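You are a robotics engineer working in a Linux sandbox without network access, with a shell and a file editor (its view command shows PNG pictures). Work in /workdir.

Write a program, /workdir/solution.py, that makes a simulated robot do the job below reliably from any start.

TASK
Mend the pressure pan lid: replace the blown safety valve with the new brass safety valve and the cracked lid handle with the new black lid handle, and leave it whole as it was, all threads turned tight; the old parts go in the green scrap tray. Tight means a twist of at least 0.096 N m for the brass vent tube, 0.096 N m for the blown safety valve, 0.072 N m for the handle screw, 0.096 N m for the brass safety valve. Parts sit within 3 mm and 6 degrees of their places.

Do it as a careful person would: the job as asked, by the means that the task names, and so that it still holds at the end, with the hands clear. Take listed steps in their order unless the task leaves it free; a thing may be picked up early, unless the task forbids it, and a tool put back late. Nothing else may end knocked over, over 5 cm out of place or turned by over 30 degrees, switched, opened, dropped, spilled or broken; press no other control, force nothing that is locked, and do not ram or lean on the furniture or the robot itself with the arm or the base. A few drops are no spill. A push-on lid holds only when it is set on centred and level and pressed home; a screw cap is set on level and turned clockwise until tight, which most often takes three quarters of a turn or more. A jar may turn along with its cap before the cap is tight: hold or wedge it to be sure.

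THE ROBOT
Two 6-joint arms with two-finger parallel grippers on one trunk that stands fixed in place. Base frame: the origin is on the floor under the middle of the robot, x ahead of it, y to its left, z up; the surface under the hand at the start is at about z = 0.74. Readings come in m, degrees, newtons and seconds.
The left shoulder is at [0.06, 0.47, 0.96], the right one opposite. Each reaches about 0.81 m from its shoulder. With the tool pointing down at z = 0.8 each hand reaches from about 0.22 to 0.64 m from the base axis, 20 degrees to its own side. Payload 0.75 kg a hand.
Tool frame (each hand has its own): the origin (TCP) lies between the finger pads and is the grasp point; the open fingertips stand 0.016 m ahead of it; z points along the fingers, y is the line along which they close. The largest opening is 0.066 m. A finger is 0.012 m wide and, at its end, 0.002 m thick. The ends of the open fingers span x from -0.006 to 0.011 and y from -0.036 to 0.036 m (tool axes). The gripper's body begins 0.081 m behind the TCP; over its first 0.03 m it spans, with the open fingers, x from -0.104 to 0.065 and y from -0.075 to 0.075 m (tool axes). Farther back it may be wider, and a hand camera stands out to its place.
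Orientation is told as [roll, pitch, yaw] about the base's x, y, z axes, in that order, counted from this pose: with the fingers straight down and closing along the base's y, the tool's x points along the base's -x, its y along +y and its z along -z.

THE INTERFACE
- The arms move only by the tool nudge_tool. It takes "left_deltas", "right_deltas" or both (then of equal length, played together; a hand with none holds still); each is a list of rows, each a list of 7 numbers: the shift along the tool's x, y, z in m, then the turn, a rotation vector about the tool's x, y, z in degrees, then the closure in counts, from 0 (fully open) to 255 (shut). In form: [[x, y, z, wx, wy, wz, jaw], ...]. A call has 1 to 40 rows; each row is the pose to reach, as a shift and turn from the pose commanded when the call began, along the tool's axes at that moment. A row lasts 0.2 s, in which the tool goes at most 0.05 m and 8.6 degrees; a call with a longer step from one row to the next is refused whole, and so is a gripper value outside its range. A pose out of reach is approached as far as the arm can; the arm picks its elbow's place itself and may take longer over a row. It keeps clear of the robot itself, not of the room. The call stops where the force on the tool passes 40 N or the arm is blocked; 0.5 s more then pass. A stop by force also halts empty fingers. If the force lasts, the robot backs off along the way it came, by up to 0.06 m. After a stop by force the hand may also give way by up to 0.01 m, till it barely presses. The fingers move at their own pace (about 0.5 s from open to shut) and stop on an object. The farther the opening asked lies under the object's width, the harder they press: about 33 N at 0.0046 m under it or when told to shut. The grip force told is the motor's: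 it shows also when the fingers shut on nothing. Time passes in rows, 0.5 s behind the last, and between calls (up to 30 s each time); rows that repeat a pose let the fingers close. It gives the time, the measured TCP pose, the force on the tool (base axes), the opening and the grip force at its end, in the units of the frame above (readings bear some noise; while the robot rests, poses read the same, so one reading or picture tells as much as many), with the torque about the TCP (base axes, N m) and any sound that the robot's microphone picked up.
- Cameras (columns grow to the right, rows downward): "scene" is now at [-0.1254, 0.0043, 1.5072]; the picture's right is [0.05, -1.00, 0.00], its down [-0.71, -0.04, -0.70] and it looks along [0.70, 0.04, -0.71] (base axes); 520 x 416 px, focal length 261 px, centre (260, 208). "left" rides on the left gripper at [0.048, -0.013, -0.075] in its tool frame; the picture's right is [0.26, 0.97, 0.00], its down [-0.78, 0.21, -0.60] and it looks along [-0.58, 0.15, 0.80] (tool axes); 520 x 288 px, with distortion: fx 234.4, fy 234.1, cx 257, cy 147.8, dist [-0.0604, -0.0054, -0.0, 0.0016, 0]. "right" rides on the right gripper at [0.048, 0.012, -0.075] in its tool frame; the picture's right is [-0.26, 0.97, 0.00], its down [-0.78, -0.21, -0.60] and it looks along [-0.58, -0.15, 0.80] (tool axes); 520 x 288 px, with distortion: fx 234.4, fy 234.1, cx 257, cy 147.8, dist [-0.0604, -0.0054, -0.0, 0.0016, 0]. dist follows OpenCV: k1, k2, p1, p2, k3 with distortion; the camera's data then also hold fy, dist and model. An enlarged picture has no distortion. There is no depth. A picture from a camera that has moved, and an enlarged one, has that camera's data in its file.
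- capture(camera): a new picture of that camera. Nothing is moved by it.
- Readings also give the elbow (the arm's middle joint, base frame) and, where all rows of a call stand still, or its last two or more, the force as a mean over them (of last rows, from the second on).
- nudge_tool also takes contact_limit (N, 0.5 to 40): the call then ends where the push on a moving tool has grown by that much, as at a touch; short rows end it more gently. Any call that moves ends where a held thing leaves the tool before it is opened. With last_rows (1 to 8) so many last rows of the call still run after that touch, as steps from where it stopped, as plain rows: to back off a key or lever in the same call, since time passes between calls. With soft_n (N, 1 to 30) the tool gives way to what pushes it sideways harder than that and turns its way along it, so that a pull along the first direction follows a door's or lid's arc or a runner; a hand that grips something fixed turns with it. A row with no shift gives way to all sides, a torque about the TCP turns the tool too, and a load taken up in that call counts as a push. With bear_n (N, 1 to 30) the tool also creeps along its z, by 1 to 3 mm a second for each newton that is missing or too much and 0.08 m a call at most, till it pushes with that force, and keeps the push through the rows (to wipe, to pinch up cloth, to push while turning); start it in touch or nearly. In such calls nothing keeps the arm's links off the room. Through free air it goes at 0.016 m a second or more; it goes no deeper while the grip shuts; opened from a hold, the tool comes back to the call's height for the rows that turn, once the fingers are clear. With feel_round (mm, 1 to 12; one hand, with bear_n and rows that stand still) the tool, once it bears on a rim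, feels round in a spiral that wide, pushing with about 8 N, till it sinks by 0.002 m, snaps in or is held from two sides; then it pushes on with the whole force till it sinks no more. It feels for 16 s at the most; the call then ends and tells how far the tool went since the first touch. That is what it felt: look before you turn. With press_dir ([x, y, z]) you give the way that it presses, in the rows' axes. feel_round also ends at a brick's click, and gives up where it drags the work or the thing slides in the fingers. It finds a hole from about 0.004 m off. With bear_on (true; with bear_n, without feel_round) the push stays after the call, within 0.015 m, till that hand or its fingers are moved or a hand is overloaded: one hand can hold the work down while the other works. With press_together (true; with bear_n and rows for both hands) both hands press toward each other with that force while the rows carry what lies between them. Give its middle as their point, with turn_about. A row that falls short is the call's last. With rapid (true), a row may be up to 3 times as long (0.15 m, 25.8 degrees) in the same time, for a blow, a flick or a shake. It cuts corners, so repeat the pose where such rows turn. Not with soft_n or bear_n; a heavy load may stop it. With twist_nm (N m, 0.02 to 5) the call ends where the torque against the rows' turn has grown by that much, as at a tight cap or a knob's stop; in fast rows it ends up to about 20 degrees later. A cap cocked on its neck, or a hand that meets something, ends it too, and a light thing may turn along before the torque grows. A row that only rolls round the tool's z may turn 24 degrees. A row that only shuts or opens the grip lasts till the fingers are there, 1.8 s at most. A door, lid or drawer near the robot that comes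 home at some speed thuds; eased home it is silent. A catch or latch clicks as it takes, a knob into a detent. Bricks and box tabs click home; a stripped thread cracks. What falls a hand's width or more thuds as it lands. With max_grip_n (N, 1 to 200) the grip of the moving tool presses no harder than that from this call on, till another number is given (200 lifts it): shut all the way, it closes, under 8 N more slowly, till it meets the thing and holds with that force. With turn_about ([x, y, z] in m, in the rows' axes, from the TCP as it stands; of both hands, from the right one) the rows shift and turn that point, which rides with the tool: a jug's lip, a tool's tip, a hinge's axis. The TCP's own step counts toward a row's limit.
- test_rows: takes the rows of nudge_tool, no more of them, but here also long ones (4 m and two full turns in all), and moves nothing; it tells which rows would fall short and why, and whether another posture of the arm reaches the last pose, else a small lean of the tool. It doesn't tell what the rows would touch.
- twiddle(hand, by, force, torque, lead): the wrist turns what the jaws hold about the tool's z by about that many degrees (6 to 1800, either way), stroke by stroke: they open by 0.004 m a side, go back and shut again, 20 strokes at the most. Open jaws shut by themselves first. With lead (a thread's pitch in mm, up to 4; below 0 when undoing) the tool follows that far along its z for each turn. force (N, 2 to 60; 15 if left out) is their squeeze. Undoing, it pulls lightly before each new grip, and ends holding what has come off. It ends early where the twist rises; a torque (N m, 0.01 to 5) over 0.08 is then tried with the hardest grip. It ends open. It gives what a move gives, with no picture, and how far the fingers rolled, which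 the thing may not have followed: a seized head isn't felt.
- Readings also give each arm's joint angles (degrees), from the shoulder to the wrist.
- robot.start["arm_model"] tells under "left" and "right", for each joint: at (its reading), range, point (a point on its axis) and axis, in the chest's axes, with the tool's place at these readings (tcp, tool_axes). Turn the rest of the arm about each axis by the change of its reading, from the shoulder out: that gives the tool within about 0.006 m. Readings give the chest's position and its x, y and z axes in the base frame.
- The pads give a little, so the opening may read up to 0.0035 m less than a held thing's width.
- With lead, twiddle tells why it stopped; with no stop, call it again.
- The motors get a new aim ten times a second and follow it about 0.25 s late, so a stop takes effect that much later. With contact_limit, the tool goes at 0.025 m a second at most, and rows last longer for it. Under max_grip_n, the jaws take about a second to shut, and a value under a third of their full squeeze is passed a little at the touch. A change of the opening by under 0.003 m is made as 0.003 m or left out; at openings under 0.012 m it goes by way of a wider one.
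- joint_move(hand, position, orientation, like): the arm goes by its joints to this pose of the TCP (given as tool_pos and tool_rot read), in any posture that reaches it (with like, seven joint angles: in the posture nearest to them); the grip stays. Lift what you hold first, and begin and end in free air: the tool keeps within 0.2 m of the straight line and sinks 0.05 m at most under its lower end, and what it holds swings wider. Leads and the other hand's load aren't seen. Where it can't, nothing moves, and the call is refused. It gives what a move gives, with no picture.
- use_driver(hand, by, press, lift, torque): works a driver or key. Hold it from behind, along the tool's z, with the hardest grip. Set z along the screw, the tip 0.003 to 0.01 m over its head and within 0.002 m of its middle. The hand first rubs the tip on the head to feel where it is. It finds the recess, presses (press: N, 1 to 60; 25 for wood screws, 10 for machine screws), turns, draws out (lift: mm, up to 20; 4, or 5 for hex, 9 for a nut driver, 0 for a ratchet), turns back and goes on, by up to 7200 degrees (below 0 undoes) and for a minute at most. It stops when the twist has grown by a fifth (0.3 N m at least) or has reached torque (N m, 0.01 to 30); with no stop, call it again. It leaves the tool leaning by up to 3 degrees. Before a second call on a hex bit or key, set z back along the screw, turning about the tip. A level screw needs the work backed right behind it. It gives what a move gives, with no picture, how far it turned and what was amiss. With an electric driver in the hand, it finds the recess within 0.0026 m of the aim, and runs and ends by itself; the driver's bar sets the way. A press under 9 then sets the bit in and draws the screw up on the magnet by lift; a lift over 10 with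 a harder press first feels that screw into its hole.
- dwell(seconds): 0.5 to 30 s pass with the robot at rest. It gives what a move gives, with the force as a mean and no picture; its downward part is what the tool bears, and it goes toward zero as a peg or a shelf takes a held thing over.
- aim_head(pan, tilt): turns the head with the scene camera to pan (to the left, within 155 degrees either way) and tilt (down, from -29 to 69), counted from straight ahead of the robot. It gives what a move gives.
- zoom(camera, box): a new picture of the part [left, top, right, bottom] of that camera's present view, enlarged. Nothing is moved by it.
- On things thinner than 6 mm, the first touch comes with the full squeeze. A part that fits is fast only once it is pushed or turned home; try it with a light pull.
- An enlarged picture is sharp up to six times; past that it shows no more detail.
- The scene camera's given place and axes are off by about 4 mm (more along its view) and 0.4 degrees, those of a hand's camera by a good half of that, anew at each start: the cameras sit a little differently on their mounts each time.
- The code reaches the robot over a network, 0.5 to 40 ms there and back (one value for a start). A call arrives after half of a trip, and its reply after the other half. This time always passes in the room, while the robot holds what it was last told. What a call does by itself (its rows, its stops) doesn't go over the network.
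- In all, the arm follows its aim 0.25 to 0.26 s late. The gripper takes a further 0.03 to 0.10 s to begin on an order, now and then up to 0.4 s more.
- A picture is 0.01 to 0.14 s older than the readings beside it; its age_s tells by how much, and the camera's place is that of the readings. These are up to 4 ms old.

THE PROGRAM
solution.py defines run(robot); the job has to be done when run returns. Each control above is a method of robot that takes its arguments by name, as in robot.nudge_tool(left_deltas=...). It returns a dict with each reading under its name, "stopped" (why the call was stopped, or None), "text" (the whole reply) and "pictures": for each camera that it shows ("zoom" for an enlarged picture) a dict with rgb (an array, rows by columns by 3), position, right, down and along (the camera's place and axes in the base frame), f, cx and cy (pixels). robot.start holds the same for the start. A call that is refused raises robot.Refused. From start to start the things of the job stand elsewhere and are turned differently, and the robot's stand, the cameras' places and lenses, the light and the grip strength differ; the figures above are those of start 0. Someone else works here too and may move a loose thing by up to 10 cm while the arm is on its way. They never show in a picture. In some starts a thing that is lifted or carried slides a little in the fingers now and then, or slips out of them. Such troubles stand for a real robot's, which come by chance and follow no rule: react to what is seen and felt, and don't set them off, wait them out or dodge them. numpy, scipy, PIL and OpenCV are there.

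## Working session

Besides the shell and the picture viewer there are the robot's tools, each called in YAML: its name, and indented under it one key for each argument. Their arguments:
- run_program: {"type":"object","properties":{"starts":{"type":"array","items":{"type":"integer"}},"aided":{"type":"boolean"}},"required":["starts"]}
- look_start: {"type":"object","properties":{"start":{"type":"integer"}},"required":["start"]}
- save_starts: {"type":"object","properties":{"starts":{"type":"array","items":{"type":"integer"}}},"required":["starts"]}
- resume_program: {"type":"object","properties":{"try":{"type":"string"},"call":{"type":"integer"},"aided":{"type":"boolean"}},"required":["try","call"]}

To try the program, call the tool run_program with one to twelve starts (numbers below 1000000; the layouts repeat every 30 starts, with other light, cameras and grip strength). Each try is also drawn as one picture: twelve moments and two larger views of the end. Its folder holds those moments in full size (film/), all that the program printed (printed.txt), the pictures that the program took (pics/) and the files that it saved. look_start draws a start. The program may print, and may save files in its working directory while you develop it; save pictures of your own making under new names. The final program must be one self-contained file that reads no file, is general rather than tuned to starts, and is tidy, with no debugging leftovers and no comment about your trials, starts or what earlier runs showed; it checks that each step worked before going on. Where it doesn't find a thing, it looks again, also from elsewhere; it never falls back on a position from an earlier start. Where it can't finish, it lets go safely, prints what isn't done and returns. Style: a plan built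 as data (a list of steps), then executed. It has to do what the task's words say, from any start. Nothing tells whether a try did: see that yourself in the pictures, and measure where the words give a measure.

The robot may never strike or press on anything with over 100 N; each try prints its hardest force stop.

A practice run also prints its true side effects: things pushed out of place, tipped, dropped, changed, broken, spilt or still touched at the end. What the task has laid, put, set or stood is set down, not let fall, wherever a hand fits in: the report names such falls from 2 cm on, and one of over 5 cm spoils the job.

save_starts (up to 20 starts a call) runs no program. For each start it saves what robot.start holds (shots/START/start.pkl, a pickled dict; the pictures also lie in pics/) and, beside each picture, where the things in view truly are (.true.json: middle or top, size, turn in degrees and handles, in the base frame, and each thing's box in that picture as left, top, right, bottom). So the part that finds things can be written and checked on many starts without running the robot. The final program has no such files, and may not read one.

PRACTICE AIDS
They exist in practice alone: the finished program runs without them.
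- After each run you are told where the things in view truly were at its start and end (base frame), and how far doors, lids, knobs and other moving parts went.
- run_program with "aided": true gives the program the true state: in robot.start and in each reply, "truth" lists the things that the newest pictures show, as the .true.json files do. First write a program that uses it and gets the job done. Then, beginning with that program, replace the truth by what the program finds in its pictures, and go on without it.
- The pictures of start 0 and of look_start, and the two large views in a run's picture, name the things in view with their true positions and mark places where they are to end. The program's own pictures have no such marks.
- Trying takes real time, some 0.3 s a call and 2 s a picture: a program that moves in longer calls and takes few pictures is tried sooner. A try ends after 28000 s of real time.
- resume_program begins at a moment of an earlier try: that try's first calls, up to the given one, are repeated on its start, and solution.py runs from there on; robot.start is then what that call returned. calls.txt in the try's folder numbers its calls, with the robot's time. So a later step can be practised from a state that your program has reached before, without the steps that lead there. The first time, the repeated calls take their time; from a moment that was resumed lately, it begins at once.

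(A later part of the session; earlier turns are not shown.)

```bash
cd /workdir; cat src/20_vision.py src/30_models.py src/50_things.py
```

```text
# ---------------------------------------------------------------- pictures and edge fitting

GOOD, FAIR = 0.55, 0.35
score_of, cost_of = attrgetter("score"), attrgetter("cost")


class View:
    """One picture with the pose of its camera in the frame that the models are placed in."""

    def __init__(self, picture, camera=None):
        self.rgb = np.asarray(picture["rgb"])
        self.height, self.width = self.rgb.shape[:2]
        axes = np.array([picture["right"], picture["down"], picture["along"]], float).T
        u, _, v = np.linalg.svd(axes)
        self.camera = pose(picture["position"], u @ v) if camera is None else camera
        self.focal = np.array([picture["f"], picture.get("fy") or picture["f"]], float)
        self.centre = np.array([picture["cx"], picture["cy"]], float)
        dist = picture.get("dist")
        self.dist = np.zeros(5) if dist is None else np.asarray(dist, float)
        self.smooth = cv2.GaussianBlur(self.rgb.astype(np.float32), (0, 0), 0.8)

    @property
    def eye(self):
        return self.camera[:3, 3]

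    def bend(self, xy):
        k1, k2, p1, p2, k3 = self.dist
        x, y = xy[..., 0], xy[..., 1]
        r2 = np.minimum(x * x + y * y, 3.0)
        gain = 1 + r2 * (k1 + r2 * (k2 + r2 * k3))
        return np.stack([x * gain + 2 * p1 * x * y + p2 * (r2 + 2 * x * x),
                         y * gain + p1 * (r2 + 2 * y * y) + 2 * p2 * x * y], -1)

    def project(self, points):
        local = (np.asarray(points, float) - self.eye) @ self.camera[:3, :3]
        return self.bend(local[..., :2] / np.maximum(local[..., 2:], 1e-4)) * self.focal + self.centre

    def rays(self, pixels):
        seen = (np.asarray(pixels, float) - self.centre) / self.focal
        xy = seen.copy()
        for _ in range(8):
            xy += seen - self.bend(xy)
        return np.concatenate([xy, np.ones_like(xy[..., :1])], -1) @ self.camera[:3, :3].T

    def at_height(self, pixels, z):
        rays = self.rays(pixels)
        return self.eye + rays * (z - self.eye[2]) / np.minimum(rays[..., 2:], -1e-6)

    def scale(self, point):
        """Pixels per metre at a point."""
        return self.focal[0] / max((point - self.eye) @ self.camera[:3, 2], 0.01)

    def inside(self, pixels, margin=0.0):
        return ((pixels > margin) & (pixels < np.array([self.width, self.height]) - margin)).all(-1)

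    def from_above(self, middle, half, grain):
        """The same picture as a camera here that looks straight down shows it, round a point."""
        focal, size = (self.eye[2] - middle[2]) / grain, int(2 * half / grain)
        centre = size / 2 + (middle - self.eye)[[1, 0]] / grain
        data = dict(position=self.eye, right=(0, -1, 0), down=(-1, 0, 0), along=-UP, f=focal, cx=centre[0], cy=centre[1])
        grid = np.stack(np.meshgrid(np.arange(size), np.arange(size)), -1) + 0.5
        points = View(dict(data, rgb=self.rgb)).at_height(grid, middle[2])
        return View(dict(data, rgb=self.read(self.rgb, self.project(points))))

    def read(self, image, pixels):
        where = (np.asarray(pixels) - 0.5).astype(np.float32)
        return cv2.remap(image, where[..., 0], where[..., 1], cv2.INTER_LINEAR, borderMode=cv2.BORDER_REPLICATE)


class Outline:
    """Points on those edges of a placed model that a view shows, in the model's frame."""

    def __init__(self, view, model, place, others=(), spacing=4.0, most=700):
        eye = carry(inv(place), view.eye)
        starts, ends, weights = [], [], []
        for part in model:
            if part.weight > 0:
                a, b = part.edges(eye)
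                starts.append(a), ends.append(b), weights.append(np.full(len(a), part.weight))
        starts, ends, weights = (np.concatenate(x) for x in (starts, ends, weights))
        a, b = view.project(carry(place, starts)), view.project(carry(place, ends))
        size = np.array([view.width, view.height])
        outside = (np.maximum(a, b) < 0).any(1) | (np.minimum(a, b) > size).any(1)
        lengths = np.where(outside, 0.0, np.minimum(np.linalg.norm(b - a, axis=1), 2000.0))
        total = np.cumsum(lengths)
        marks = np.arange(0.5, total[-1] if len(total) else 0.0, max(spacing, lengths.sum() / (2 * most)))
        edge = np.searchsorted(total, marks)
        along = (1 - (total[edge] - marks) / lengths[edge])[:, None]
        points = starts[edge] + along * (ends - starts)[edge]
        keep = view.inside(view.project(carry(place, points)), 3)
        keep &= ~hidden(view.eye, carry(place, points), [(model, place)], -0.12 * MM)
        for other, where, margin in others:
            keep &= ~hidden(view.eye, carry(place, points), [(other, where)], margin)
        self.view = view
        self.points, self.weights = points[keep], weights[edge][keep]
        self.tangents = unit((ends - starts)[edge][keep])

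    def in_picture(self, place):
        pixels = self.view.project(carry(place, self.points))
        along = unit(self.view.project(carry(place, self.points + 1e-4 * self.tangents)) - pixels)
        return pixels, along, along[:, ::-1] * (1, -1)

    def match(self, place, spread):
        """For each point the likeliest edge near it: where it is, its normal and how clear it is."""
        reach = int(np.clip(2.5 * spread, 3, 40)) + 2
        pixels, along, across = self.in_picture(place)
        line = pixels[:, None] + across[:, None] * np.arange(-reach - 1, reach + 2)[:, None]
        colour = sum(self.view.read(self.view.smooth, line + step * along[:, None]) for step in (-1.5, 0, 1.5)) / 3
        strength, steep = (np.sqrt(((x[:, 2:] - x[:, :-2]) ** 2).mean(2)) for x in (tone_of(colour), colour))
        strength *= self.view.inside(line[:, 1:-1], 1)
        mid, before, after = strength[:, 3:-3], strength[:, 2:-4], strength[:, 4:-2]
        clear = np.clip(mid - 0.025, 0, None) / (mid + 0.06) * (mid >= before) * (mid > after)
        best = (clear * np.exp(-0.5 * (np.arange(3 - reach, reach - 2) / spread) ** 2)).argmax(1)
        rows, top = np.arange(len(pixels)), best + 3
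        for _ in range(2):
            top = top - 1 + np.stack([steep[rows, top + k] for k in (-1, 0, 1)]).argmax(0)
        before, mid, after = (steep[rows, top + k] for k in (-1, 0, 1))
        offsets = top - reach + np.clip(0.5 * (after - before) / np.maximum(2 * mid - before - after, 1e-6), -0.5, 0.5)
        return pixels + across * offsets[:, None], across, clear[rows, best]


def tone_of(colour):
    return np.log(colour + 22)


def hidden(eye, points, bodies, margin):
    out = np.zeros(len(points), bool)
    for model, place in bodies:
        back = inv(place)
        local_eye, local = carry(back, eye), carry(back, points)
        for part in model:
            if part.blocks and len(points):
                out |= part.hides(local_eye, local, margin)
    return out


Rider = namedtuple("Rider", "model seat expected doubt about")
Fit = namedtuple("Fit", "place score count doubt seats", defaults=(0.0, 0, None, ()))


def doubts(shift_by, turn_by, axes=np.eye(3)):
    """The covariance of a place that is unsure along (m) and round (degrees) three axes."""
    both = np.kron(np.eye(2), axes)
    return both @ np.diag(np.r_[np.broadcast_to(shift_by, 3), np.broadcast_to(turn_by, 3)] ** 2 + 1e-12) @ both.T


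def fit(views, model, place, doubt, about=(0, 0, 0), others=(), start=2.0 * MM, expected=None, riders=()):
    """Slide a model onto its edges, and with it the `riders` that have some play on it. `doubt` is how far it
    may stray from `expected`, along and round its own axes at the point `about`; `start` is how far off its
    edges may be at first. The score is the share of the edges that the pictures confirm."""
    bodies = [Rider(model, place, place if expected is None else expected, doubt, np.asarray(about, float)), *riders]
    seats, slack = [body.seat for body in bodies], np.linalg.cholesky(block_diag(*(body.doubt for body in bodies)))
    for step, share in enumerate((1, 1, 0.7, 0.5, 0.35, 0.25, 0.15, 0.1, 0.05, 0, 0)):
        places = [seats[0]] + [seats[0] @ seat for seat in seats[1:]]
        if step % 4 == 0:
            near = [(body.model, where, 0.0) for body, where in zip(bodies, places)]
            outlines = [(k, Outline(view, body.model or view.model, places[k], [*others, *near[:k], *near[k + 1:]]))
                        for view in views for k, body in enumerate(bodies)]
            outlines = [(k, outline) for k, outline in outlines if len(outline.points) > 3]
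        if not outlines:
            return Fit(place)
        rows = []
        for k, outline in outlines:
            view, points = outline.view, carry(places[k], outline.points)
            scale, pixels = view.scale(carry(places[0], about)), view.project(points)
            spread = max(share * start * scale, 1.0, 0.2 * MM * scale)
            goal, across, clear = outline.match(places[k], spread)
            pull = ((view.project(points + 1e-5 * np.eye(3)[:, None]) - pixels) * across).sum(2).T / 1e-5
            slope = np.zeros((len(points), len(bodies), 2, 3))
            for j in {0, k}:
                lever = points - carry(places[j], bodies[j].about)
                slope[:, j] = np.stack([pull, np.radians(np.cross(lever, pull))], 1) @ places[j][:3, :3]
            worth = min(0.15, 50 / sum(len(other.points) for _, other in outlines if other.view is view))
            rows.append((slope.reshape(len(points), -1), ((goal - pixels) * across).sum(1), clear * outline.weights,
                         outline.weights, np.full(len(points), spread), np.full(len(points), worth)))
        slope, miss, weight, full, spread, worth = (np.concatenate(column) for column in zip(*rows))
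        strayed = np.concatenate([twist_of(inv(body.expected) @ seat, body.about) for body, seat in zip(bodies, seats)])
        move, scaled = np.zeros(len(slack)), slope @ slack
        for _ in range(4):
            trust = worth * weight / (spread ** 2 * 0.5 + (miss - slope @ move) ** 2)
            left = np.linalg.inv(scaled.T @ (scaled * trust[:, None]) + np.eye(len(slack)))
            move = slack @ left @ (scaled.T @ (trust * miss) - np.linalg.solve(slack, strayed))
        seats = [seat @ twist(part, body.about) for body, seat, part in zip(bodies, seats, move.reshape(-1, 6))]
    score = (np.minimum(weight * 2, full) * (np.abs(miss - slope @ move) < 1.2 * spread)).sum() / full.sum()
    return Fit(seats[0], float(score), len(miss), (slack @ left @ slack.T)[:6, :6], seats[1:])


def responses(view, shrink):
    """For eight directions, how clearly an edge runs across each at every pixel of the shrunk picture."""
    small = cv2.resize(tone_of(view.smooth), None, fx=1 / shrink, fy=1 / shrink, interpolation=cv2.INTER_AREA)
    gx, gy = (cv2.Sobel(small, cv2.CV_32F, dx, 1 - dx) / 4 for dx in (1, 0))
    xx, xy, yy = (gx * gx).mean(2), (gx * gy).mean(2), (gy * gy).mean(2)
    strength = np.sqrt(xx + yy)
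    clear = np.clip(strength - 0.02, 0, None) / (strength + 0.07)
    maps = []
    for a in np.arange(8) * np.pi / 8:
        share = (xx * np.cos(a) ** 2 + xy * np.sin(2 * a) + yy * np.sin(a) ** 2) / (xx + yy + 1e-9)
        maps.append((clear * (share ** 3 - 0.3)).astype(np.float32))
    return maps


def seek(view, model, places, reach, about=(0, 0, 0), others=(), grain=0.8 * MM, keep=3, level=False, apart=0.0):
    """Slide the outline of each trial place across the picture by up to `reach`, at its distance or else
    `level`. Gives the best scores with their places, which lie `apart` from each other or stem from different trials."""
    scale = view.scale(carry(places[0], about))
    shrink = max(1, int(round(grain * scale)))
    span = int(np.ceil(reach * scale / shrink))
    maps = [np.pad(m, span + 1) for m in responses(view, shrink)]
    found, blot = [], max(2, int(apart * scale / shrink))
    for place in places:
        outline = Outline(view, model, place, others, spacing=max(3.0, 1.5 * shrink), most=250)
        if len(outline.points) < 8:
            continue
        pixels, _, across = outline.in_picture(place)
        bins = np.round(np.arctan2(across[:, 1], across[:, 0]) * 8 / np.pi).astype(int) % 8
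        total = np.zeros((2 * span + 1,) * 2, np.float32)
        for (u, v), k, weight in zip((pixels / shrink).astype(int) + 1, bins, outline.weights):
            total += weight * maps[k][v:v + 2 * span + 1, u:u + 2 * span + 1]
        total /= outline.weights.sum()
        for _ in range(keep if apart or len(places) < 12 else 1):
            v, u = np.unravel_index(total.argmax(), total.shape)
            point = carry(place, about)
            pixel = view.project(point) + (np.array([u, v]) - span) * shrink
            there = (view.at_height(pixel, point[2]) if level
                     else view.eye + view.rays(pixel) * view.focal[0] / view.scale(point))
            found.append((float(total[v, u]), pose(there - point) @ place))
            total[max(v - blot, 0):v + blot + 1, max(u - blot, 0):u + blot + 1] = -1
    best = []
    for score, place in sorted(found, key=lambda f: -f[0]):
        if len(best) < keep and all(np.linalg.norm(carry(place, about) - carry(other, about)) >= apart for _, other in best):
            best.append((score, place))
    return best


def find(views, model, place, doubt, about, others, riders=()):
    """Seek a model as far round a place as the doubt allows, then fit it."""
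    spread, whole = np.sqrt(np.diag(doubt)), model + [part for rider in riders for part in moved(rider.model, rider.seat)]
    reach = max(min(3 * spread[:3].max(), 35 * MM), 2 * spread[:3].max(), 3 * MM)
    shown = views[0].height / views[0].scale(carry(place, about))
    size = min(max(np.abs(part.points - about).max() for part in whole), shown / 2)
    grain = max(reach / 14, np.radians(spread[3:].max()) * size / 12, 0.3 * MM)
    pitch = np.degrees(2.5 * grain / size)
    turns = np.array(list(product(*(range(-steps, steps + 1) for steps in (2.5 * spread[3:] / pitch).astype(int)))))
    turns = turns if len(turns) < 150 else turns[np.count_nonzero(turns, axis=1) < 2]
    trials = [place @ twist(np.r_[0, 0, 0, pitch * steps], about) for steps in turns]
    peaks = [start for _, start in seek(views[0], whole, trials, reach, about, others, grain, keep=2)]
    starts = [(start, 4 * grain) for start in [place] + peaks[:1]] + [(start, 1.7 * grain) for start in peaks]
    return max((fit(views, model, start, doubt, about, others, min(off, 0.15 * size), place, riders) for start, off in starts),
               key=score_of)


def find_any(views, model, place, guesses, about, others, riders=()):
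    """`find` with ever wider doubts, till the fit is good. Gives the best fit and which doubt led to it."""
    fits = []
    for doubt in guesses:
        fits.append(find(views, model, place, doubt, about, others, riders))
        if fits[-1].score > GOOD:
            break
    which = int(np.argmax([seen.score - 0.04 * k for k, seen in enumerate(fits)]))
    return fits[which], which


# ---------------------------------------------------------------- the things, in mm
# Every part of the lid is drawn where it sits on the whole lid: origin on the table under the lid's
# middle, x along the handle. Screws and valves have their origin under the middle of the head.

def sections(*cuts):
    return [(x, side * y, z) for x, y, heights in cuts for side in (-1, 1) for z in heights]


def pair(corners, opening, **options):
    return [Solid([(x, side * (opening / MM / 2 + y), z) for x, y, z in corners], **options) for side in (-1, 1)]


def basin(half_x, half_y, corner, wall, top, chamfer=0):
    """A tray: its outline, its floor and its four walls."""
    outline = [p for x in (-1, 1) for y in (-1, 1) for z, inset in ((0, chamfer), (2 * chamfer, 0), (top, 0))
               for p in circle(corner - inset, z, x * (half_x - corner), y * (half_y - corner), 24)]
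    return ([Solid(outline, fold=60, blocks=False), box(-half_x + 3, half_x - 3, half_y - 3, 0, 4, weight=0)]
            + [box(side * half_x, side * (half_x - wall), half_y - corner / 2, 0, top, weight=0) for side in (-1, 1)]
            + [box(corner / 2 - half_x, half_x - corner / 2, wall / 2, 0, top, side * (half_y - wall / 2), weight=0)
               for side in (-1, 1)])


FINGER_END = [(-1.7, -0.07, 16), (8.34, -0.07, 16), (-1.7, 1.5, 16), (8.34, 1.5, 16)]
FINGER_TIP = FINGER_END + [(-12.2, 2.8, -14), (13, 2.8, -14), (-4, 19, -14), (14.2, 14.8, -14)]
FINGER = FINGER_END + [(-30.4, 7.8, -66), (21.1, 7.8, -66), (-8, 49.3, -66), (24.4, 37.8, -66)]
KNUCKLE = [(x, y, z) for y in (9, 27) for x, z in ((15, -24.5), (21.5, -39), (27.7, -51), (12, -70), (0, -70))]
FINGER_POINTS = np.vstack([samples(pair(FINGER_TIP, 0)[1:], 3.5 * MM), samples(pair(FINGER, 0)[1:] + pair(KNUCKLE, 0)[1:], 12 * MM)])
BODY_POINTS = MM * np.array([(x, y, -74) for x in np.linspace(-110, 70, 10) for y in np.linspace(-80, 80, 7)]
                            + [(x, y, -115) for x in (-110, 70) for y in np.linspace(-80, 80, 7)]
                            + [(x, y, -57) for x in (45, 70) for y in (-35, 0, 35)])
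TIP = np.array([0.0, 0.0, 16 * MM])


def fingers(opening):
    return pair(FINGER_TIP, opening, fold=180)


def hand(opening):
    return pair(FINGER, opening, weight=0) + pair(KNUCKLE, opening, weight=0)


def hand_points(opening):
    finger = FINGER_POINTS + (0, opening / 2, 0)
    return np.vstack([finger, finger * (1, -1, 1), BODY_POINTS])


SCREW = [lathe([(4.5, 0), (4.5, 2.8), (3.64, 4)]), Ring(0, 0, 4, 2.75), lathe([(2, -18), (2.5, -17.3), (2.5, 0)], fold=60, weight=2)]
SLOT = MM * np.array([[[(r, side * y, 1.15 * r - 3.15) for r in np.linspace(0.9, 2.45, 6)] for side in (-1, 1)] for y in (0.54, 0.78)])
VALVE = [lathe([(10.35, 0), (10.35, 10.9)], n=6), lathe([(4.45, 10.9), (4.45, 12)]), lathe([(3.9, -7), (3.9, 0)])]
GUARD = [box(77, 121, 13, 50, 52), box(121, 123, 16.8, 50, 72)] + [Ring(x, 0, 52, 3.33) for x in (86, 110)]
HANDLE = [box(74, 124, 15, 36, 50),
          rounded(sections((36, 9.24, (53.2, 54.4)), (71.1, 11.94, (53.2, 54.4))), 3),
          rounded(sections((127.5, 10.7, (36.1, 46)), (160.6, 8.07, (36.1, 46))), 4),
          rounded(sections((160.6, 8.07, (36.1, 46)), (242, 11.4, (36.1, 46)), (247.4, 9.25, (36.1, 46)),
                           (250.9, 5.7, (36.1, 46))), 4),
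          rounded(sections((235.9, 7.55, (3, 36)), (245.2, 7.55, (3, 36))), 3)]
HANDLE += [Ring(x, 0, 50, 3.16) for x in (86, 110)]
LID = [lathe([(98.3, 0), (98.3, 17.9)], n=96), lathe([(88.05, 20.3), (75.1, 26.6)], n=96),
       lathe([(11, 26.7), (9.5, 36.4)]), lathe([(10.5, 28.7), (9.53, 36.4)], 46), Ring(46, 0, 36.4, 4.4),
       box(75.4, 121.8, 13.55, 21, 36), lathe([(14.67, 46.7), (14.67, 67.85), (7.8, 71.4)]), lathe([(7.8, 71.4), (7.8, 80.7)])]
LID += [part for x in (86, 110) for part in (lathe([(4.82, 36), (4.82, 39.8), (4, 41.45)], x), Ring(x, 0, 41.45, 2.6))]
STUDS = 5.4 * MM
RACK_TOP, RACK_HOLES = 19.0, ((-30.3, 3.1), (-70.4, 3.1), (-115.5, 4.45))
TRAY = basin(160, 110, 17, 5, 12.5) + [box(-134, -12.3, 13, 4, RACK_TOP), box(-66.3, -50.6, 19.5, 4, 40, 65.5)]
TRAY += [Ring(x, 0, RACK_TOP, radius, weight=2) for x, radius in RACK_HOLES]
SCRAP = basin(149.3, 79.2, 14, 4, 29, 2)
DRIVER = moved([lathe([(10, -101), (15.5, -95), (16, -55), (14, -30), (10.5, -17)], n=24, fold=180),
                lathe([(10.5, -17), (11, -5), (7, 0)], n=24, fold=180), lathe([(2.5, 0), (2.5, 102)], n=12, fold=180)],
               pose((0, 0, 13 * MM), turn((0, 93.4, 0))))


# ---------------------------------------------------------------- what is known of the things

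Grip = namedtuple("Grip", "tool width cost")
Thread = namedtuple("Thread", "pitch length period width opening leeway press")
Post = namedtuple("Post", "seat tool half rest")


def grips(pinches, pads):
    """All ways to hold a thing, each as the tool's pose in the thing's frame. A pinch is a point, the line
    to close along, the width there and a cost; a pad is where that point lies on the fingers, and a cost."""
    for point, line, width, cost in pinches:
        for y in (unit(line), -unit(line)):
            for angle in np.arange(0, 360, 7.5):
                x = turn(y * angle) @ unit(np.cross(y, UP + (1e-6, 0, 0)))
                rot = np.array([x, y, np.cross(x, y)]).T
                for across, deep, extra in pads:
                    tool = pose(np.array(point) * MM - rot @ (TIP + (across * MM, 0, -deep * MM)), rot)
                    yield Grip(tool, width * MM, cost + extra)


def round_about(point, angles, width, cost=0.0):
    return [(point, turn((0, 0, angle))[:, 0], width, cost) for angle in angles]


class Kind:
    """One sort of thing: where to look at it (`focus`, in pictures so high), the point that goes first into
    its seat (`foot`), how to hold it, which of its sides can lie down, and from what slant it rocks onto the first."""

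    def __init__(self, model, focus, spans, foot=(0, 0, 0), pinches=(), pads=(), downs=(), thread=None, slants=()):
        self.model, self.spans, self.thread = model, spans, thread
        self.focus, self.foot = np.array(focus) * MM, np.array(foot) * MM
        self.grips = list(grips(pinches, pads))
        self.spins = range(0, 360, thread.period or 30) if thread else [0]
        corners = np.vstack([part.points for part in model])
        self.size = np.ptp(corners, axis=0).max()
        self.points = samples(model, self.size / 16)
        faces, self.middle = ConvexHull(corners).equations[:, :3], (corners.min(0) + corners.max(0)) / 2

        def lying(tilt):
            return shift(*-carry(tilt, self.middle)[:2], -carry(tilt, corners)[:, 2].min()) @ tilt

        self.rests = [lying(pose(rot=align(faces[(faces @ unit(down)).argmax()], -UP))) for down in downs]
        self.slants = [lying(pose(rot=turn((slant, 0, 0))) @ self.rests[0]) for slant in slants]
        self.leans = [lying(pose(rot=turn((0, tilt, 0))) @ spin(angle)) for tilt in (22, 45, 65, 90, 115, 135, 158)
                      for angle in range(0, thread.period or 1, 30)] if thread else self.rests

    def turned(self, postures):
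        """Postures in all the headings, some degrees apart, in which they look different."""
        def period(posture):
            return self.thread.period or 1 if self.thread and abs(posture[2, 2]) > 0.99 else 360
        return [spin(heading) @ posture for posture in postures for heading in range(0, period(posture), 15 if self.size < 0.1 else 5)]


X, Y = np.eye(3)[:2]
SCREWS = Kind(SCREW, (0, 0, -4), (0.10, 0.036), (0, 0, -18), round_about((0, 0, 1.5), range(0, 180, 30), 9.0),
              [(2.8, 4, 0), (5, 3.5, 0.8), (2.8, 2.2, 0.8), (5, 2, 1.4)], [(1, 0, -0.1), UP],
              Thread(0.8 * MM, 4.8 * MM, None, 9 * MM, 0.013, 1.2 * MM, 6))
VALVES = Kind(VALVE, (0, 0, 3), (0.10, 0.04), (0, 0, -7),
              round_about((0, 0, 5.5), (30, 90, 150), 17.9) + round_about((0, 0, 5.5), (0, 60, 120), 20.7, 2.0),
              [(2, 6, 0), (4, 4, 0.4), (5, 2.5, 1.0)], [-UP, (0.866, 0.5, 0), UP], Thread(1.3 * MM, 4.0 * MM, 60, 18 * MM, 0.028, 1.6 * MM, 14))
GUARDS = Kind(GUARD, (105, 0, 54), (0.11, 0.055), (98, 0, 50),
              [((122, 0, 63), Y, 33.6, 0), ((100, 0, 51), Y, 26, 3), ((88, 0, 51), UP, 2, 3), ((122, 0, 64), X, 2, 3)],
              [(2.5, 6, 0), (4, 3, 1)], [-UP, X, Y, -Y, (-0.41, 0, 0.91)])
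HANDLES = Kind(HANDLE, (112, 0, 48), (0.2, 0.075), (98, 0, 36),
               [((x, 0, z), line, width, cost) for x, z, cost in ((112, 44, 0), (140, 41, 0.3), (175, 41, 0.5))
                for line, width in ((Y, 30), (UP, 16))] + [((240.5, 0, 8), X, 15.3, 3)],
               [(3, 5.5, 0), (4, 3, 1)], [(-0.2, 0, -1), Y, -Y, UP], slants=(-14, 14))
LIDS = Kind(LID, (85, 0, 45), (0.2, 0.06), pinches=[((95, 0, 40), Y, 30, 0)], pads=[(3, 10, 0), (3, 3, 1)])
TRAYS = Kind(TRAY, (-50, 0, 19), (0.2, 0.06))
SCRAPS = Kind(SCRAP, (0, 0, 15), (0.3,))
DRIVERS = Kind(DRIVER, (-50, 0, 15), (0.2,))


def work_pose(x, z, lean=0.0):
    return shift(x * MM, 0, z * MM) @ pose(rot=turn((0, -lean, 0)) @ DOWNWARD) @ shift(0, 0, -TIP[2])


INNER = Post(shift(86 * MM, 0, 52 * MM), work_pose(87.2, 52.4), 19, 0)
OUTER = Post(shift(110 * MM, 0, 52 * MM), work_pose(110.2, 53.6, 8), 19, 4)
VENT = Post(shift(46 * MM, 0, 36.4 * MM), work_pose(47, 39.3), 30, 0)


class Thing:
    """A thing and its `seat` on its `holder`: a tray, the lid, an arm or, without one, the table."""

    def __init__(self, name, kind, holder=None, seat=None, post=None, seen=True):
        self.name, self.kind, self.holder, self.seat, self.post = name, kind, holder, seat, post
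        self.seen, self.lost, self.score = seen, False, 0.0
        self.viewer, self.stray, self.slots, self.hints = None, None, None, []
        self.wound = self.full if post and holder else 0.0

    @property
    def full(self):
        """The degrees that take a screw or valve from the start of its thread to its seat; `wound` counts them."""
        return 360 * self.kind.thread.length / self.kind.thread.pitch

    @property
    def rise(self):
        return self.seat[2, 3] - self.post.seat[2, 3]

    @property
    def place(self):
        return self.seat if self.holder is None else self.holder.place @ self.seat

    @property
    def focus(self):
        return carry(self.place, self.kind.focus)

    def put(self, holder, place):
        self.holder, self.seat = holder, place if holder is None else inv(holder.place) @ place


class Spot:
    """Where a thing is to go: any of some seats on a holder, `depth` deep in a hole. A hole wants an upright hand."""

    def __init__(self, holder, seats, depth=0.0):
        self.holder, self.seats, self.depth = holder, seats, depth
        self.fuss = 2.2 if depth else 1.0

    def place(self, seat):
        return seat if self.holder is None else self.holder.place @ seat


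class Lost(Trouble):
    """A thing is not where it was thought to be."""

    def __init__(self, thing):
        super().__init__(f"the {thing.name} is not where it was")
        thing.lost, thing.hints = True, [(thing.holder, thing.seat)]
```

```bash
cd /workdir; cat src/60_bench.py src/65_find.py
```

```text
# ---------------------------------------------------------------- the bench: seeing it and moving over it

STILL, NUDGED, UNSURE, WAY_OFF = (0.7 * MM, 0.4), (2 * MM, 2.0), (9 * MM, 4.0), (22 * MM, 6.0)
IN_HAND = [((1.2 * MM, 0.3 * MM, 1.2 * MM), (1.5, 3, 2)), ((4 * MM, 0.5 * MM, 4 * MM), (4, 14, 8)),
           ((9 * MM, 1 * MM, 9 * MM), (6, 32, 10))]
BY_ITS_HEAD = [((2 * MM, 0.5 * MM, 2 * MM), (8, 8, 1)), IN_HAND[-1]]
PLAY = {HANDLES: ((0.4 * MM, 0.4 * MM, 0.03 * MM), (0.03, 0.03, 1.5)), GUARDS: ((MM, MM, 0.03 * MM), (0.03, 0.03, 3.0))}
LYING_FLAT = [((1.2 * MM, 1.2 * MM, 0.03 * MM), (0.03, 0.03, 2.5))]
AT_REST = [((1.5 * MM, 1.5 * MM, 0.6 * MM), (2, 2, 3)), ((8 * MM, 8 * MM, 1.5 * MM), (5, 5, 14))]


class Bench:
    """The two arms and what they know of the things on the table."""

    def __init__(self, robot):
        self.link = Link(robot)
        self.left, self.right = self.arms = Arm(self.link, "left"), Arm(self.link, "right")
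        self.lid, self.tray, self.scrap = self.bases = (
            Thing("lid", LIDS), Thing("repair tray", TRAYS), Thing("scrap tray", SCRAPS))
        things = [*self.bases,
                  Thing("cracked handle", HANDLES, self.lid, np.eye(4)),
                  Thing("guard", GUARDS, self.lid, np.eye(4)),
                  Thing("inner screw", SCREWS, self.lid, INNER.seat, INNER),
                  Thing("outer screw", SCREWS, self.lid, OUTER.seat, OUTER),
                  Thing("blown valve", VALVES, self.lid, VENT.seat, VENT, seen=False),
                  Thing("new handle", HANDLES, self.tray, shift(-144.4 * MM, 65.9 * MM, 4 * MM)),
                  Thing("screwdriver", DRIVERS, self.tray, shift(0, -62.5 * MM, 4 * MM), seen=False),
                  Thing("new valve", VALVES, post=VENT)]
        self.things = {thing.name: thing for thing in things}
        self.edges = None

    def other(self, arm):
        return self.right if arm is self.left else self.left

    def nearest_arm(self, point, rather=None):
        return min(self.arms, key=lambda arm: arm.distance(point) - 0.12 * (arm is (rather or self.left)))

    def known(self, *without):
        """The things whose place is known, but for the given ones and what rides on those."""
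        def sure(thing):
            return not isinstance(thing, Thing) or (
                thing.seat is not None and not thing.lost and thing not in without and sure(thing.holder))
        return [thing for thing in self.things.values() if sure(thing)]

    def held(self, arm):
        return next((thing for thing in self.known() if thing.holder is arm), None)

    def solids(self, *without):
        return [part.moved(thing.place) for thing in self.known(*without) if thing.holder not in self.arms
                for part in thing.kind.model if part.blocks]

    def hiders(self, arm, point, *without):
        """What may stand between an arm's camera and a point."""
        return [arm.in_view()] + [(thing.kind.model, thing.place, (0.7 if thing.seen else 2) * MM) for thing in self.known()
                                  if thing not in without and np.linalg.norm(thing.focus - point) < 0.1 + thing.kind.size]

    def whole(self, base, without=None):
        """The parts that have been seen to ride on a tray or the lid, and the model of it with them."""
        riders = [thing for thing in self.things.values()
                  if thing.holder is base and thing.seen and not thing.lost and thing is not without]
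        return riders, base.kind.model + [part for thing in riders for part in moved(thing.kind.model, thing.seat)]

    # ------------------------------------------------------------ the hand cameras

    def sight(self, arm, views, base, point, without=None):
        """Correct the place of a tray or the lid, and the arm's joint offsets. Tells whether it was there."""
        things = self.whole(base, without)[0]
        loose = [thing for thing in things if base is self.lid and not thing.post]
        model = base.kind.model + [part for thing in things if thing not in loose for part in moved(thing.kind.model, thing.seat)]
        riders = [Rider(thing.kind.model, thing.seat, np.eye(4) if self.misfit(thing) < 3.5 * MM else thing.seat,
                        doubts(*PLAY[thing.kind]), thing.kind.foot) for thing in loose]
        strays = [base.stray, UNSURE] if base.viewer is arm else [UNSURE, WAY_OFF]
        seen = arm.sight(views, model, base.place, carry(inv(base.place), point), strays,
                         self.hiders(arm, point, base, *things), riders)
        if seen.score >= FAIR:
            base.seat, base.viewer, base.stray = seen.place, arm, STILL
            for thing, seat in zip(loose, seen.seats):
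                thing.seat = seat
        return seen.score >= FAIR or seen.count < 30

    def misfit(self, part, seat=np.eye(4)):
        """How far the screw holes of the handle or the guard lie from where they are at a seat on the lid."""
        holes = [INNER.seat[:3, 3], OUTER.seat[:3, 3]]
        off = carry(part.seat, holes) - carry(seat, holes)
        return np.linalg.norm(off[:, :2], axis=1).max() if part.holder is self.lid and off[:, 2].max() < 2.6 * MM else np.inf

    def refit(self, arm, views, thing, slacks):
        """Correct the place of a part. `slacks` say how far it may have shifted and turned: along the tool's
        axes if it is held, else along the table's. Tells whether it was there."""
        axes = thing.place[:3, :3].T @ (arm.place[:3, :3] if thing.holder is arm else np.eye(3))
        seen, _ = find_any(views, thing.kind.model, thing.place, [doubts(*slack, axes) for slack in slacks],
                           thing.kind.focus, self.hiders(arm, thing.focus, thing))
        if seen.score >= FAIR:
            thing.put(thing.holder, seen.place)
            thing.seen, thing.viewer, thing.score = True, arm, seen.score
            self.ground(arm, thing)
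        return seen.score >= FAIR

    def ground(self, arm, thing):
        """A part on the bare table that seems to float or to be sunk in tells how far the arm's shoulder sags."""
        hold, sag = inv(arm.place) @ thing.place, TABLE - carry(thing.place, thing.kind.points)[:, 2].min()
        if thing.holder is None and abs(sag) < 9 * MM:
            arm.offsets[1] += sag / arm.slopes(carry(hold, thing.kind.middle))[2, 1]
            thing.put(None, arm.place @ hold)

    def examine(self, arm, thing, point=None, slacks=AT_REST):
        """Look at a thing from where the hand is, and at what it lies on."""
        point = thing.focus if point is None else point
        views = arm.views(point, *thing.kind.spans)
        base = thing if thing in self.bases else thing.holder
        if base in self.bases and not self.sight(arm, views, base, point, None if base is thing else thing):
            raise Lost(base)
        if base is None and thing.viewer is not arm:
            slacks = slacks[1:]
        if base is not thing and not self.refit(arm, views[::-1] if base and thing.seen else views, thing, slacks):
            raise Lost(thing)
        return views

    def vantage(self, arm, point, height, side=0.0):
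        """A pose from which the hand's camera has a clear view of a point."""
        way = point - arm.chain.points[0]
        facing = pose(point, turn((0, 0, np.degrees(np.arctan2(way[1], way[0])))))
        poses = [facing @ pose(rot=turn((0, -lean, 0))) @ spin(side) @ pose(rot=DOWNWARD) @ shift(0, 0, -height - TIP[2])
                 for lean in (0, 12, 24, 36)]
        strains = [arm.strain(tool) + 0.5 * k for k, tool in enumerate(poses)]
        return poses[int(np.argmin(strains))]

    def visit(self, arm, thing):
        if thing.holder is None and thing not in self.bases and arm.learnt_at is None:
            self.visit(arm, min(self.bases, key=lambda base: arm.distance(base.focus)))
        self.travel(arm, self.vantage(arm, thing.focus, 0.06 if arm.learnt_at is not None else 0.09), 0.06)
        self.examine(arm, thing)

    # ------------------------------------------------------------ moving

    def outline(self, arm, opening=None):
        """Points of the hand and of what it holds, in the tool's frame."""
        thing = self.held(arm)
        if thing:
            return np.vstack([hand_points(arm.opening), carry(thing.seat, thing.kind.points)])
        return np.vstack([hand_points(arm.opening), hand_points(opening or arm.opening)])

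    def travel(self, arm, goal, opening=None):
        """Go up, across and down again, no higher than it takes to clear everything."""
        if self.other(arm).distance(self.other(arm).place[:3, 3]) > 0.3 and not self.parking:
            self.park(self.other(arm))
        end = arm.posture(goal)
        if end is None:
            raise Trouble(f"a place is out of the {arm.side} arm's reach")
        start, points, solids = arm.place, self.outline(arm, opening), self.solids()
        shares = np.linspace(0, 1, 2 + int(max(gap(start, goal)[0] / 0.02, np.abs(end - arm.joints).max() / 6)))
        path = [arm.chain.forward(arm.joints + arm.offsets + share * (end - arm.joints)) for share in shares]
        margin, level = (14 if self.held(arm) else 22) * MM, min(start[2, 3], goal[2, 3])
        for share, tool in zip(shares, path):
            tool[2, 3] = max(level, start[2, 3] + share * (goal[2, 3] - start[2, 3]))
            while clearance(solids, carry(tool, points), margin) < margin:
                level = tool[2, 3] = tool[2, 3] + 4 * MM
        for tool in path:
            tool[2, 3] = max(tool[2, 3], level)
        if level > start[2, 3] + 3 * MM:
            arm.move(path[0], pace=0.012)
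        arm.move(*path[1:], opening=opening)
        if level > goal[2, 3] + 3 * MM:
            arm.move(goal, pace=0.012)

    parking = False

    def park(self, arm):
        """Take an arm out of the way and out of the head camera's view."""
        goal = pose(arm.chain.points[0] * (1, 1.17, 0) + (0.22, 0, 1.08), DOWNWARD)
        if gap(arm.place, goal)[0] > 0.04:
            self.parking = True
            try:
                if arm.height() < TABLE + 0.12:
                    arm.move(shift(0, 0, 0.05) @ arm.place, pace=0.012)
                self.travel(arm, goal)
            finally:
                self.parking = False

    # ------------------------------------------------------------ finding room

    def room(self, points, solids):
        """How far points lie, seen from above, from what stands higher than they do."""
        out = np.ones(len(points))
        for solid in solids:
            if solid.points[:, 2].max() > points[0, 2]:
                hull = ConvexHull(solid.points[:, :2]).equations
                out = np.minimum(out, (points[:, :2] @ hull[:, :2].T + hull[:, 2]).max(1))
        return out

    def brink(self, points):
        """How far points lie from the table's edge."""
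        return -(points[:, :2] @ self.edges[:, :2].T + self.edges[:, 2]).max(1)

    def free_seats(self, thing, holder, rest, arms, headings=range(0, 360, 45), margin=0.04, places=1):
        """For each heading the best free seats on a tray's floor or the table, the best first."""
        if holder:
            half, frame = holder.kind.model[0].points.max(0) - 0.025, holder.place @ shift(0, 0, 4 * MM)
        else:
            half, frame = (0.22, 0.6), shift(0.42, 0.15, TABLE)
        grid = np.array([(x, y, 0) for x in np.arange(-half[0], half[0], 0.015) for y in np.arange(-half[1], half[1], 0.015)])
        middles, solids = carry(frame, grid), self.solids(thing)
        effort = np.linalg.norm(middles - thing.focus, axis=1) / 0.3
        for arm in arms:
            effort += (np.maximum(np.abs(arm.distance(middles) - 0.4) - 0.09, 0) / 0.05) ** 2
        options = []
        for heading in headings:
            shadow = carry(spin(heading) @ rest, thing.kind.points) * (1, 1, 0)
            shadow = shadow[np.unique((shadow / 0.018).round(), axis=0, return_index=True)[1]] + 5 * MM * UP
            points = carry(frame, (grid[:, None] + shadow).reshape(-1, 3))
            room = self.room(points, solids).reshape(len(grid), -1).min(1)
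            brink = self.brink(points).reshape(len(grid), -1).min(1) if holder is None else 1.0
            cost = effort + 20 * np.maximum(1 - room / margin, 0) ** 2 + 100 * (room < 0.004) + (np.maximum(0.045 - brink, 0) / 0.005) ** 2
            for _ in range(places):
                seat = frame @ flat(*grid[cost.argmin()], heading) @ rest
                options.append((cost.min(), inv(holder.place) @ seat if holder else seat))
                cost[np.linalg.norm(grid - grid[cost.argmin()], axis=1) < 0.4 / places] = np.inf
        options.sort(key=lambda option: option[0])
        return [seat for cost, seat in options if cost < options[0][0] + (2 if holder else 16)]


# ---------------------------------------------------------------- finding things

Trial = namedtuple("Trial", "score place tilt")
HEAD_POSES = ((10, 52), (32, 47), (-18, 56))
FLAT_ON_TABLE = doubts((10 * MM, 10 * MM, 5 * MM), (0.3, 0.3, 4))


class Finder(Bench):
    """Finds the trays and the lid with the head camera, and loose parts with any camera."""

    def overview(self, pan, tilt):
        for arm in self.arms:
            self.park(arm)
        self.link.call("aim_head", pan=pan, tilt=tilt)
        return View(self.link.picture("scene"))

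    def locate(self, base):
        """Find a tray or the lid: roughly in the whole picture, then in enlarged ones."""
        about, fits = np.array([0.0, 0.0, 0.02]), []
        base.lost = True
        for head in HEAD_POSES:
            wide, model = self.overview(*head), self.whole(base)[1]
            top, guesses = wide.from_above(np.array([0.48, 0.12, TABLE]) + about, 0.75, 3 * MM), []
            for y in (-0.22, 0.12, 0.46):
                trials = [flat(0.48, y, TABLE, yaw) for yaw in range(0, 180 if base is self.scrap else 360, 5)]
                guesses += seek(top, model, trials, 0.2, about, grain=6 * MM, keep=2, level=True)
            others = [other for other in self.known() if other in self.bases]
            for _, place in sorted(guesses, key=lambda guess: -guess[0]):
                if all(gap(place, other.place)[0] > 0.1 for other in others):
                    view = View(self.link.enlarged("scene", wide, carry(place, base.kind.middle), 0.36))
                    fits.append(find([view], model, place, FLAT_ON_TABLE, about, []))
                    if fits[-1].score > 0.65:
                        break
            best = max(fits, key=score_of, default=Fit(None))
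            if best.score > (FAIR if head == HEAD_POSES[-1] else GOOD):
                base.seat, base.lost, base.viewer = flat(*best.place[:2, 3], TABLE, yaw_of(best.place)), False, None
                return
        raise Trouble(f"the {base.name} is nowhere to be seen")

    def map_table(self):
        """Find the table's near and left edge: the first long straight ones beyond the things. Behind them and
        to their right, only a little more room is counted on."""
        view = self.overview(*HEAD_POSES[0])
        corners = np.vstack([carry(base.place, base.kind.points) for base in self.bases]) * (1, 1, 0) + TABLE * UP
        low, high = corners.min(0), corners.max(0)
        edges = [(1, 0, -high[0] - 0.03), (0, -1, low[1] - 0.1)]
        for bearing, corner, span in ((180, low, low[1] - high[1]), (90, (low[0], high[1], TABLE), low[0] - high[0] - 0.25)):
            normals = np.array([turn((0, 0, bearing + angle))[:, 0] for angle in np.arange(-5, 5.1, 0.5)])
            starts = corner + np.arange(-0.03, 0.25, 0.003)[:, None] * turn((0, 0, bearing))[:, 0]
            lines = (np.cross(UP, normals)[:, None] * np.linspace(0, span, 50)[:, None]).reshape(-1, 3)
            tone = tone_of(view.read(view.smooth, view.project(starts[:, None] + lines))).reshape(len(starts), len(normals), -1, 3)
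            contrast = np.quantile(np.abs(tone[2:] - tone[:-2]).mean(3), 0.15, axis=2)
            first = np.append(np.flatnonzero(contrast.max(1) > 0.08), 12)[0]
            step, angle = np.unravel_index(contrast[:first + 4].argmax(), contrast.shape)
            edges.append((*normals[angle, :2], -normals[angle] @ starts[step + 1]))
        self.edges = np.array(edges)

    def guesses(self, view, thing, postures, middle, half):
        """Where round a point of the table a picture shows something like a part, as scores and points."""
        kind = thing.kind
        grain = np.clip(kind.size / 24, MM, 5 * MM)
        top = view.from_above(middle + 0.01 * UP, half + kind.size, grain / 1.02)
        trials = [pose(middle + 2 * MM * UP) @ place for place in kind.turned(postures)]
        found = seek(top, kind.model, trials, half, kind.middle, grain=grain, keep=10, level=True, apart=kind.size / 2)
        guesses = []
        for score, place in found:
            point = self.landing(view.eye, carry(place, kind.middle))
            place = pose(point - carry(place, kind.middle)) @ place
            seen = fit([view], kind.model, place, doubts(3 * MM, 12), kind.middle, start=2 * grain)
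            guesses.append((score + seen.score, point))
        return guesses

    def landing(self, eye, point):
        """Where on a line of sight a thing lies that would have its middle at `point` on the bare table."""
        ray, height = (eye - point) / (eye - point)[2], point[2] - TABLE - 2 * MM
        feet = point - height * UP + ray * np.arange(0, 0.055, 0.002)[:, None]
        inside = np.min([solid.depth(feet) for solid in self.solids()], axis=0) < 0
        return feet[np.append(inside, False).argmin()] + height * UP

    def scans(self, thing, last):
        """Batches of guesses from the head camera and the hand cameras: first round a place, then everywhere."""
        kind = thing.kind
        half, postures = (0.1, [kind.rests, kind.leans]) if kind.thread else (0.1 + kind.size / 4, [kind.rests])
        grid = [last * (1, 1, 0) + (2 * half * x, 2 * half * y, TABLE) for x, y in product((-2, -1, 0, 1, 2), range(-5, 6))]
        grid = sorted((p for p in grid if self.brink(p[None])[0] > -0.8 * half), key=lambda p: np.linalg.norm(p - last))
        near = [p for p in grid if np.linalg.norm(p - last) < 3.1 * half]
        for head, tiles, swept in zip(HEAD_POSES, (near, grid), (near, grid[len(near):])):
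            wide = self.overview(*head)
            views = [View(self.link.enlarged("scene", wide, tile, 2.2 * half + kind.size)) for tile in tiles]
            for some in postures:
                yield [guess for view, tile in zip(views, tiles) for guess in self.guesses(view, thing, some, tile, half)]
            for tile in swept:
                arm = self.nearest_arm(tile)
                tool = self.vantage(arm, tile - 0.06 * unit((tile - arm.chain.points[0]) * (1, 1, 0)), 0.2)
                if arm.strain(tool) < np.inf:
                    self.travel(arm, tool, 0.066)
                    yield self.guesses(arm.views(tile, 2.4 * half)[0], thing, sum(postures, []), tile, half)

    def identify(self, thing, point):
        """Look from two sides whether a part lies at a point, and how. That it rests is likelier than that it leans."""
        arm, kind = self.nearest_arm(point), thing.kind
        grain, trials = np.clip(kind.size / 40, 0.5 * MM, 3 * MM), None
        if arm.learnt_at is None:
            self.visit(arm, min(self.bases, key=lambda base: arm.distance(base.focus)))
        for side, least in ((0, 0.58), (70, 0.71)):
            tool, base = self.vantage(arm, point, 0.06 + kind.size / 3, side), self.under(point)
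            if arm.strain(tool) == np.inf:
                return False
            self.travel(arm, tool, 0.06)
            if base:
                self.sight(arm, arm.views(point, 0.2), base, point)
            views, others = arm.views(point, kind.size + (0.025 if trials else 0.05)), self.hiders(arm, point, thing)
            solids = self.solids(thing, self.things["screwdriver"])

            def weigh(method, place, tilt, before=None):
                doubt = doubts(3 * MM if before else 6 * MM, (tilt, tilt, 8), place[:3, :3].T)
                seen = method(views, kind.model, place, doubt, kind.middle, others)
                sunk = -clearance(solids, carry(seen.place, kind.points), 0.0)
                score = seen.score + (0.06 if tilt < 5 else 0.0) - max(sunk - 5 * MM, 0.0) / 0.025
                return Trial(score if before is None else 0.4 * before + 0.6 * score, seen.place, tilt)

            if trials:
                trials = [weigh(find, trial.place, trial.tilt, trial.score) for trial in trials]
            else:
                trials = []
                for postures, tilt in ((kind.rests, 2.5), (kind.leans, 9.0)):
                    fans = [[pose(point - carry(place, kind.middle)) @ place for place in kind.turned([one])] for one in postures]
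                    starts = [place for fan in fans for _, place in seek(views[0], kind.model, fan, 0.024, kind.middle, others, grain)]
                    trials += sorted((weigh(fit, place, tilt) for place in starts), key=score_of)[-3:]
            best = max(trials, key=score_of, default=None)
            if not best or best.score < least or self.twin_at(thing, carry(best.place, kind.middle)):
                return False
            point = carry(best.place, kind.middle)
        thing.put(self.under(point), best.place)
        thing.lost, thing.seen, thing.viewer = False, True, arm
        self.ground(arm, thing)
        return True

    def under(self, point):
        """The tray or lid that a point lies over, or None."""
        for base in self.known():
            local = carry(inv(base.place), point)
            if base in self.bases and base.kind.model[0].depth(np.array([[*local[:2], 5 * MM]]))[0] < 0:
                return base
        return None

    def twin_at(self, thing, point):
        """Whether another part of the same kind is known to lie at a point."""
        return any(other.kind is thing.kind and np.linalg.norm(carry(other.place, thing.kind.middle) - point) < 0.01
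                   for other in self.known(thing))

    def search(self, thing):
        """Find a part: first at the seats where it was or was to go, then anywhere."""
        last, tried = self.tray.focus if thing.seat is None else thing.focus, []
        for holder, seat in [hint for hint in thing.hints if gap(Spot(hint[0], []).place(hint[1]), thing.place)[0] < 0.05]:
            thing.holder, thing.seat, thing.lost = holder, seat, False
            with suppress(Lost):
                self.visit(self.nearest_arm(thing.focus), thing)
            if not thing.lost and (thing.score > 0.6 or holder and holder.lost):
                return
        thing.lost, thing.hints, pool = True, [], []
        for count, guesses in enumerate(self.scans(thing, last)):
            pool = sorted(pool + guesses, key=lambda guess: 0.6 * np.linalg.norm(guess[1] - last) - guess[0])
            for _ in range(3):
                pool = [(score, point) for score, point in pool if self.brink(point[None])[0] > -0.01
                        and not self.twin_at(thing, point) and all(np.linalg.norm(point - other) > 0.015 for other in tried)]
                point = next((point for score, point in pool if score > max(0.92 - 0.08 * count, 0.68)), None)
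                if point is not None:
                    tried.append(point)
                    if self.identify(thing, point):
                        return
        raise Trouble(f"the {thing.name} is nowhere to be seen")
```

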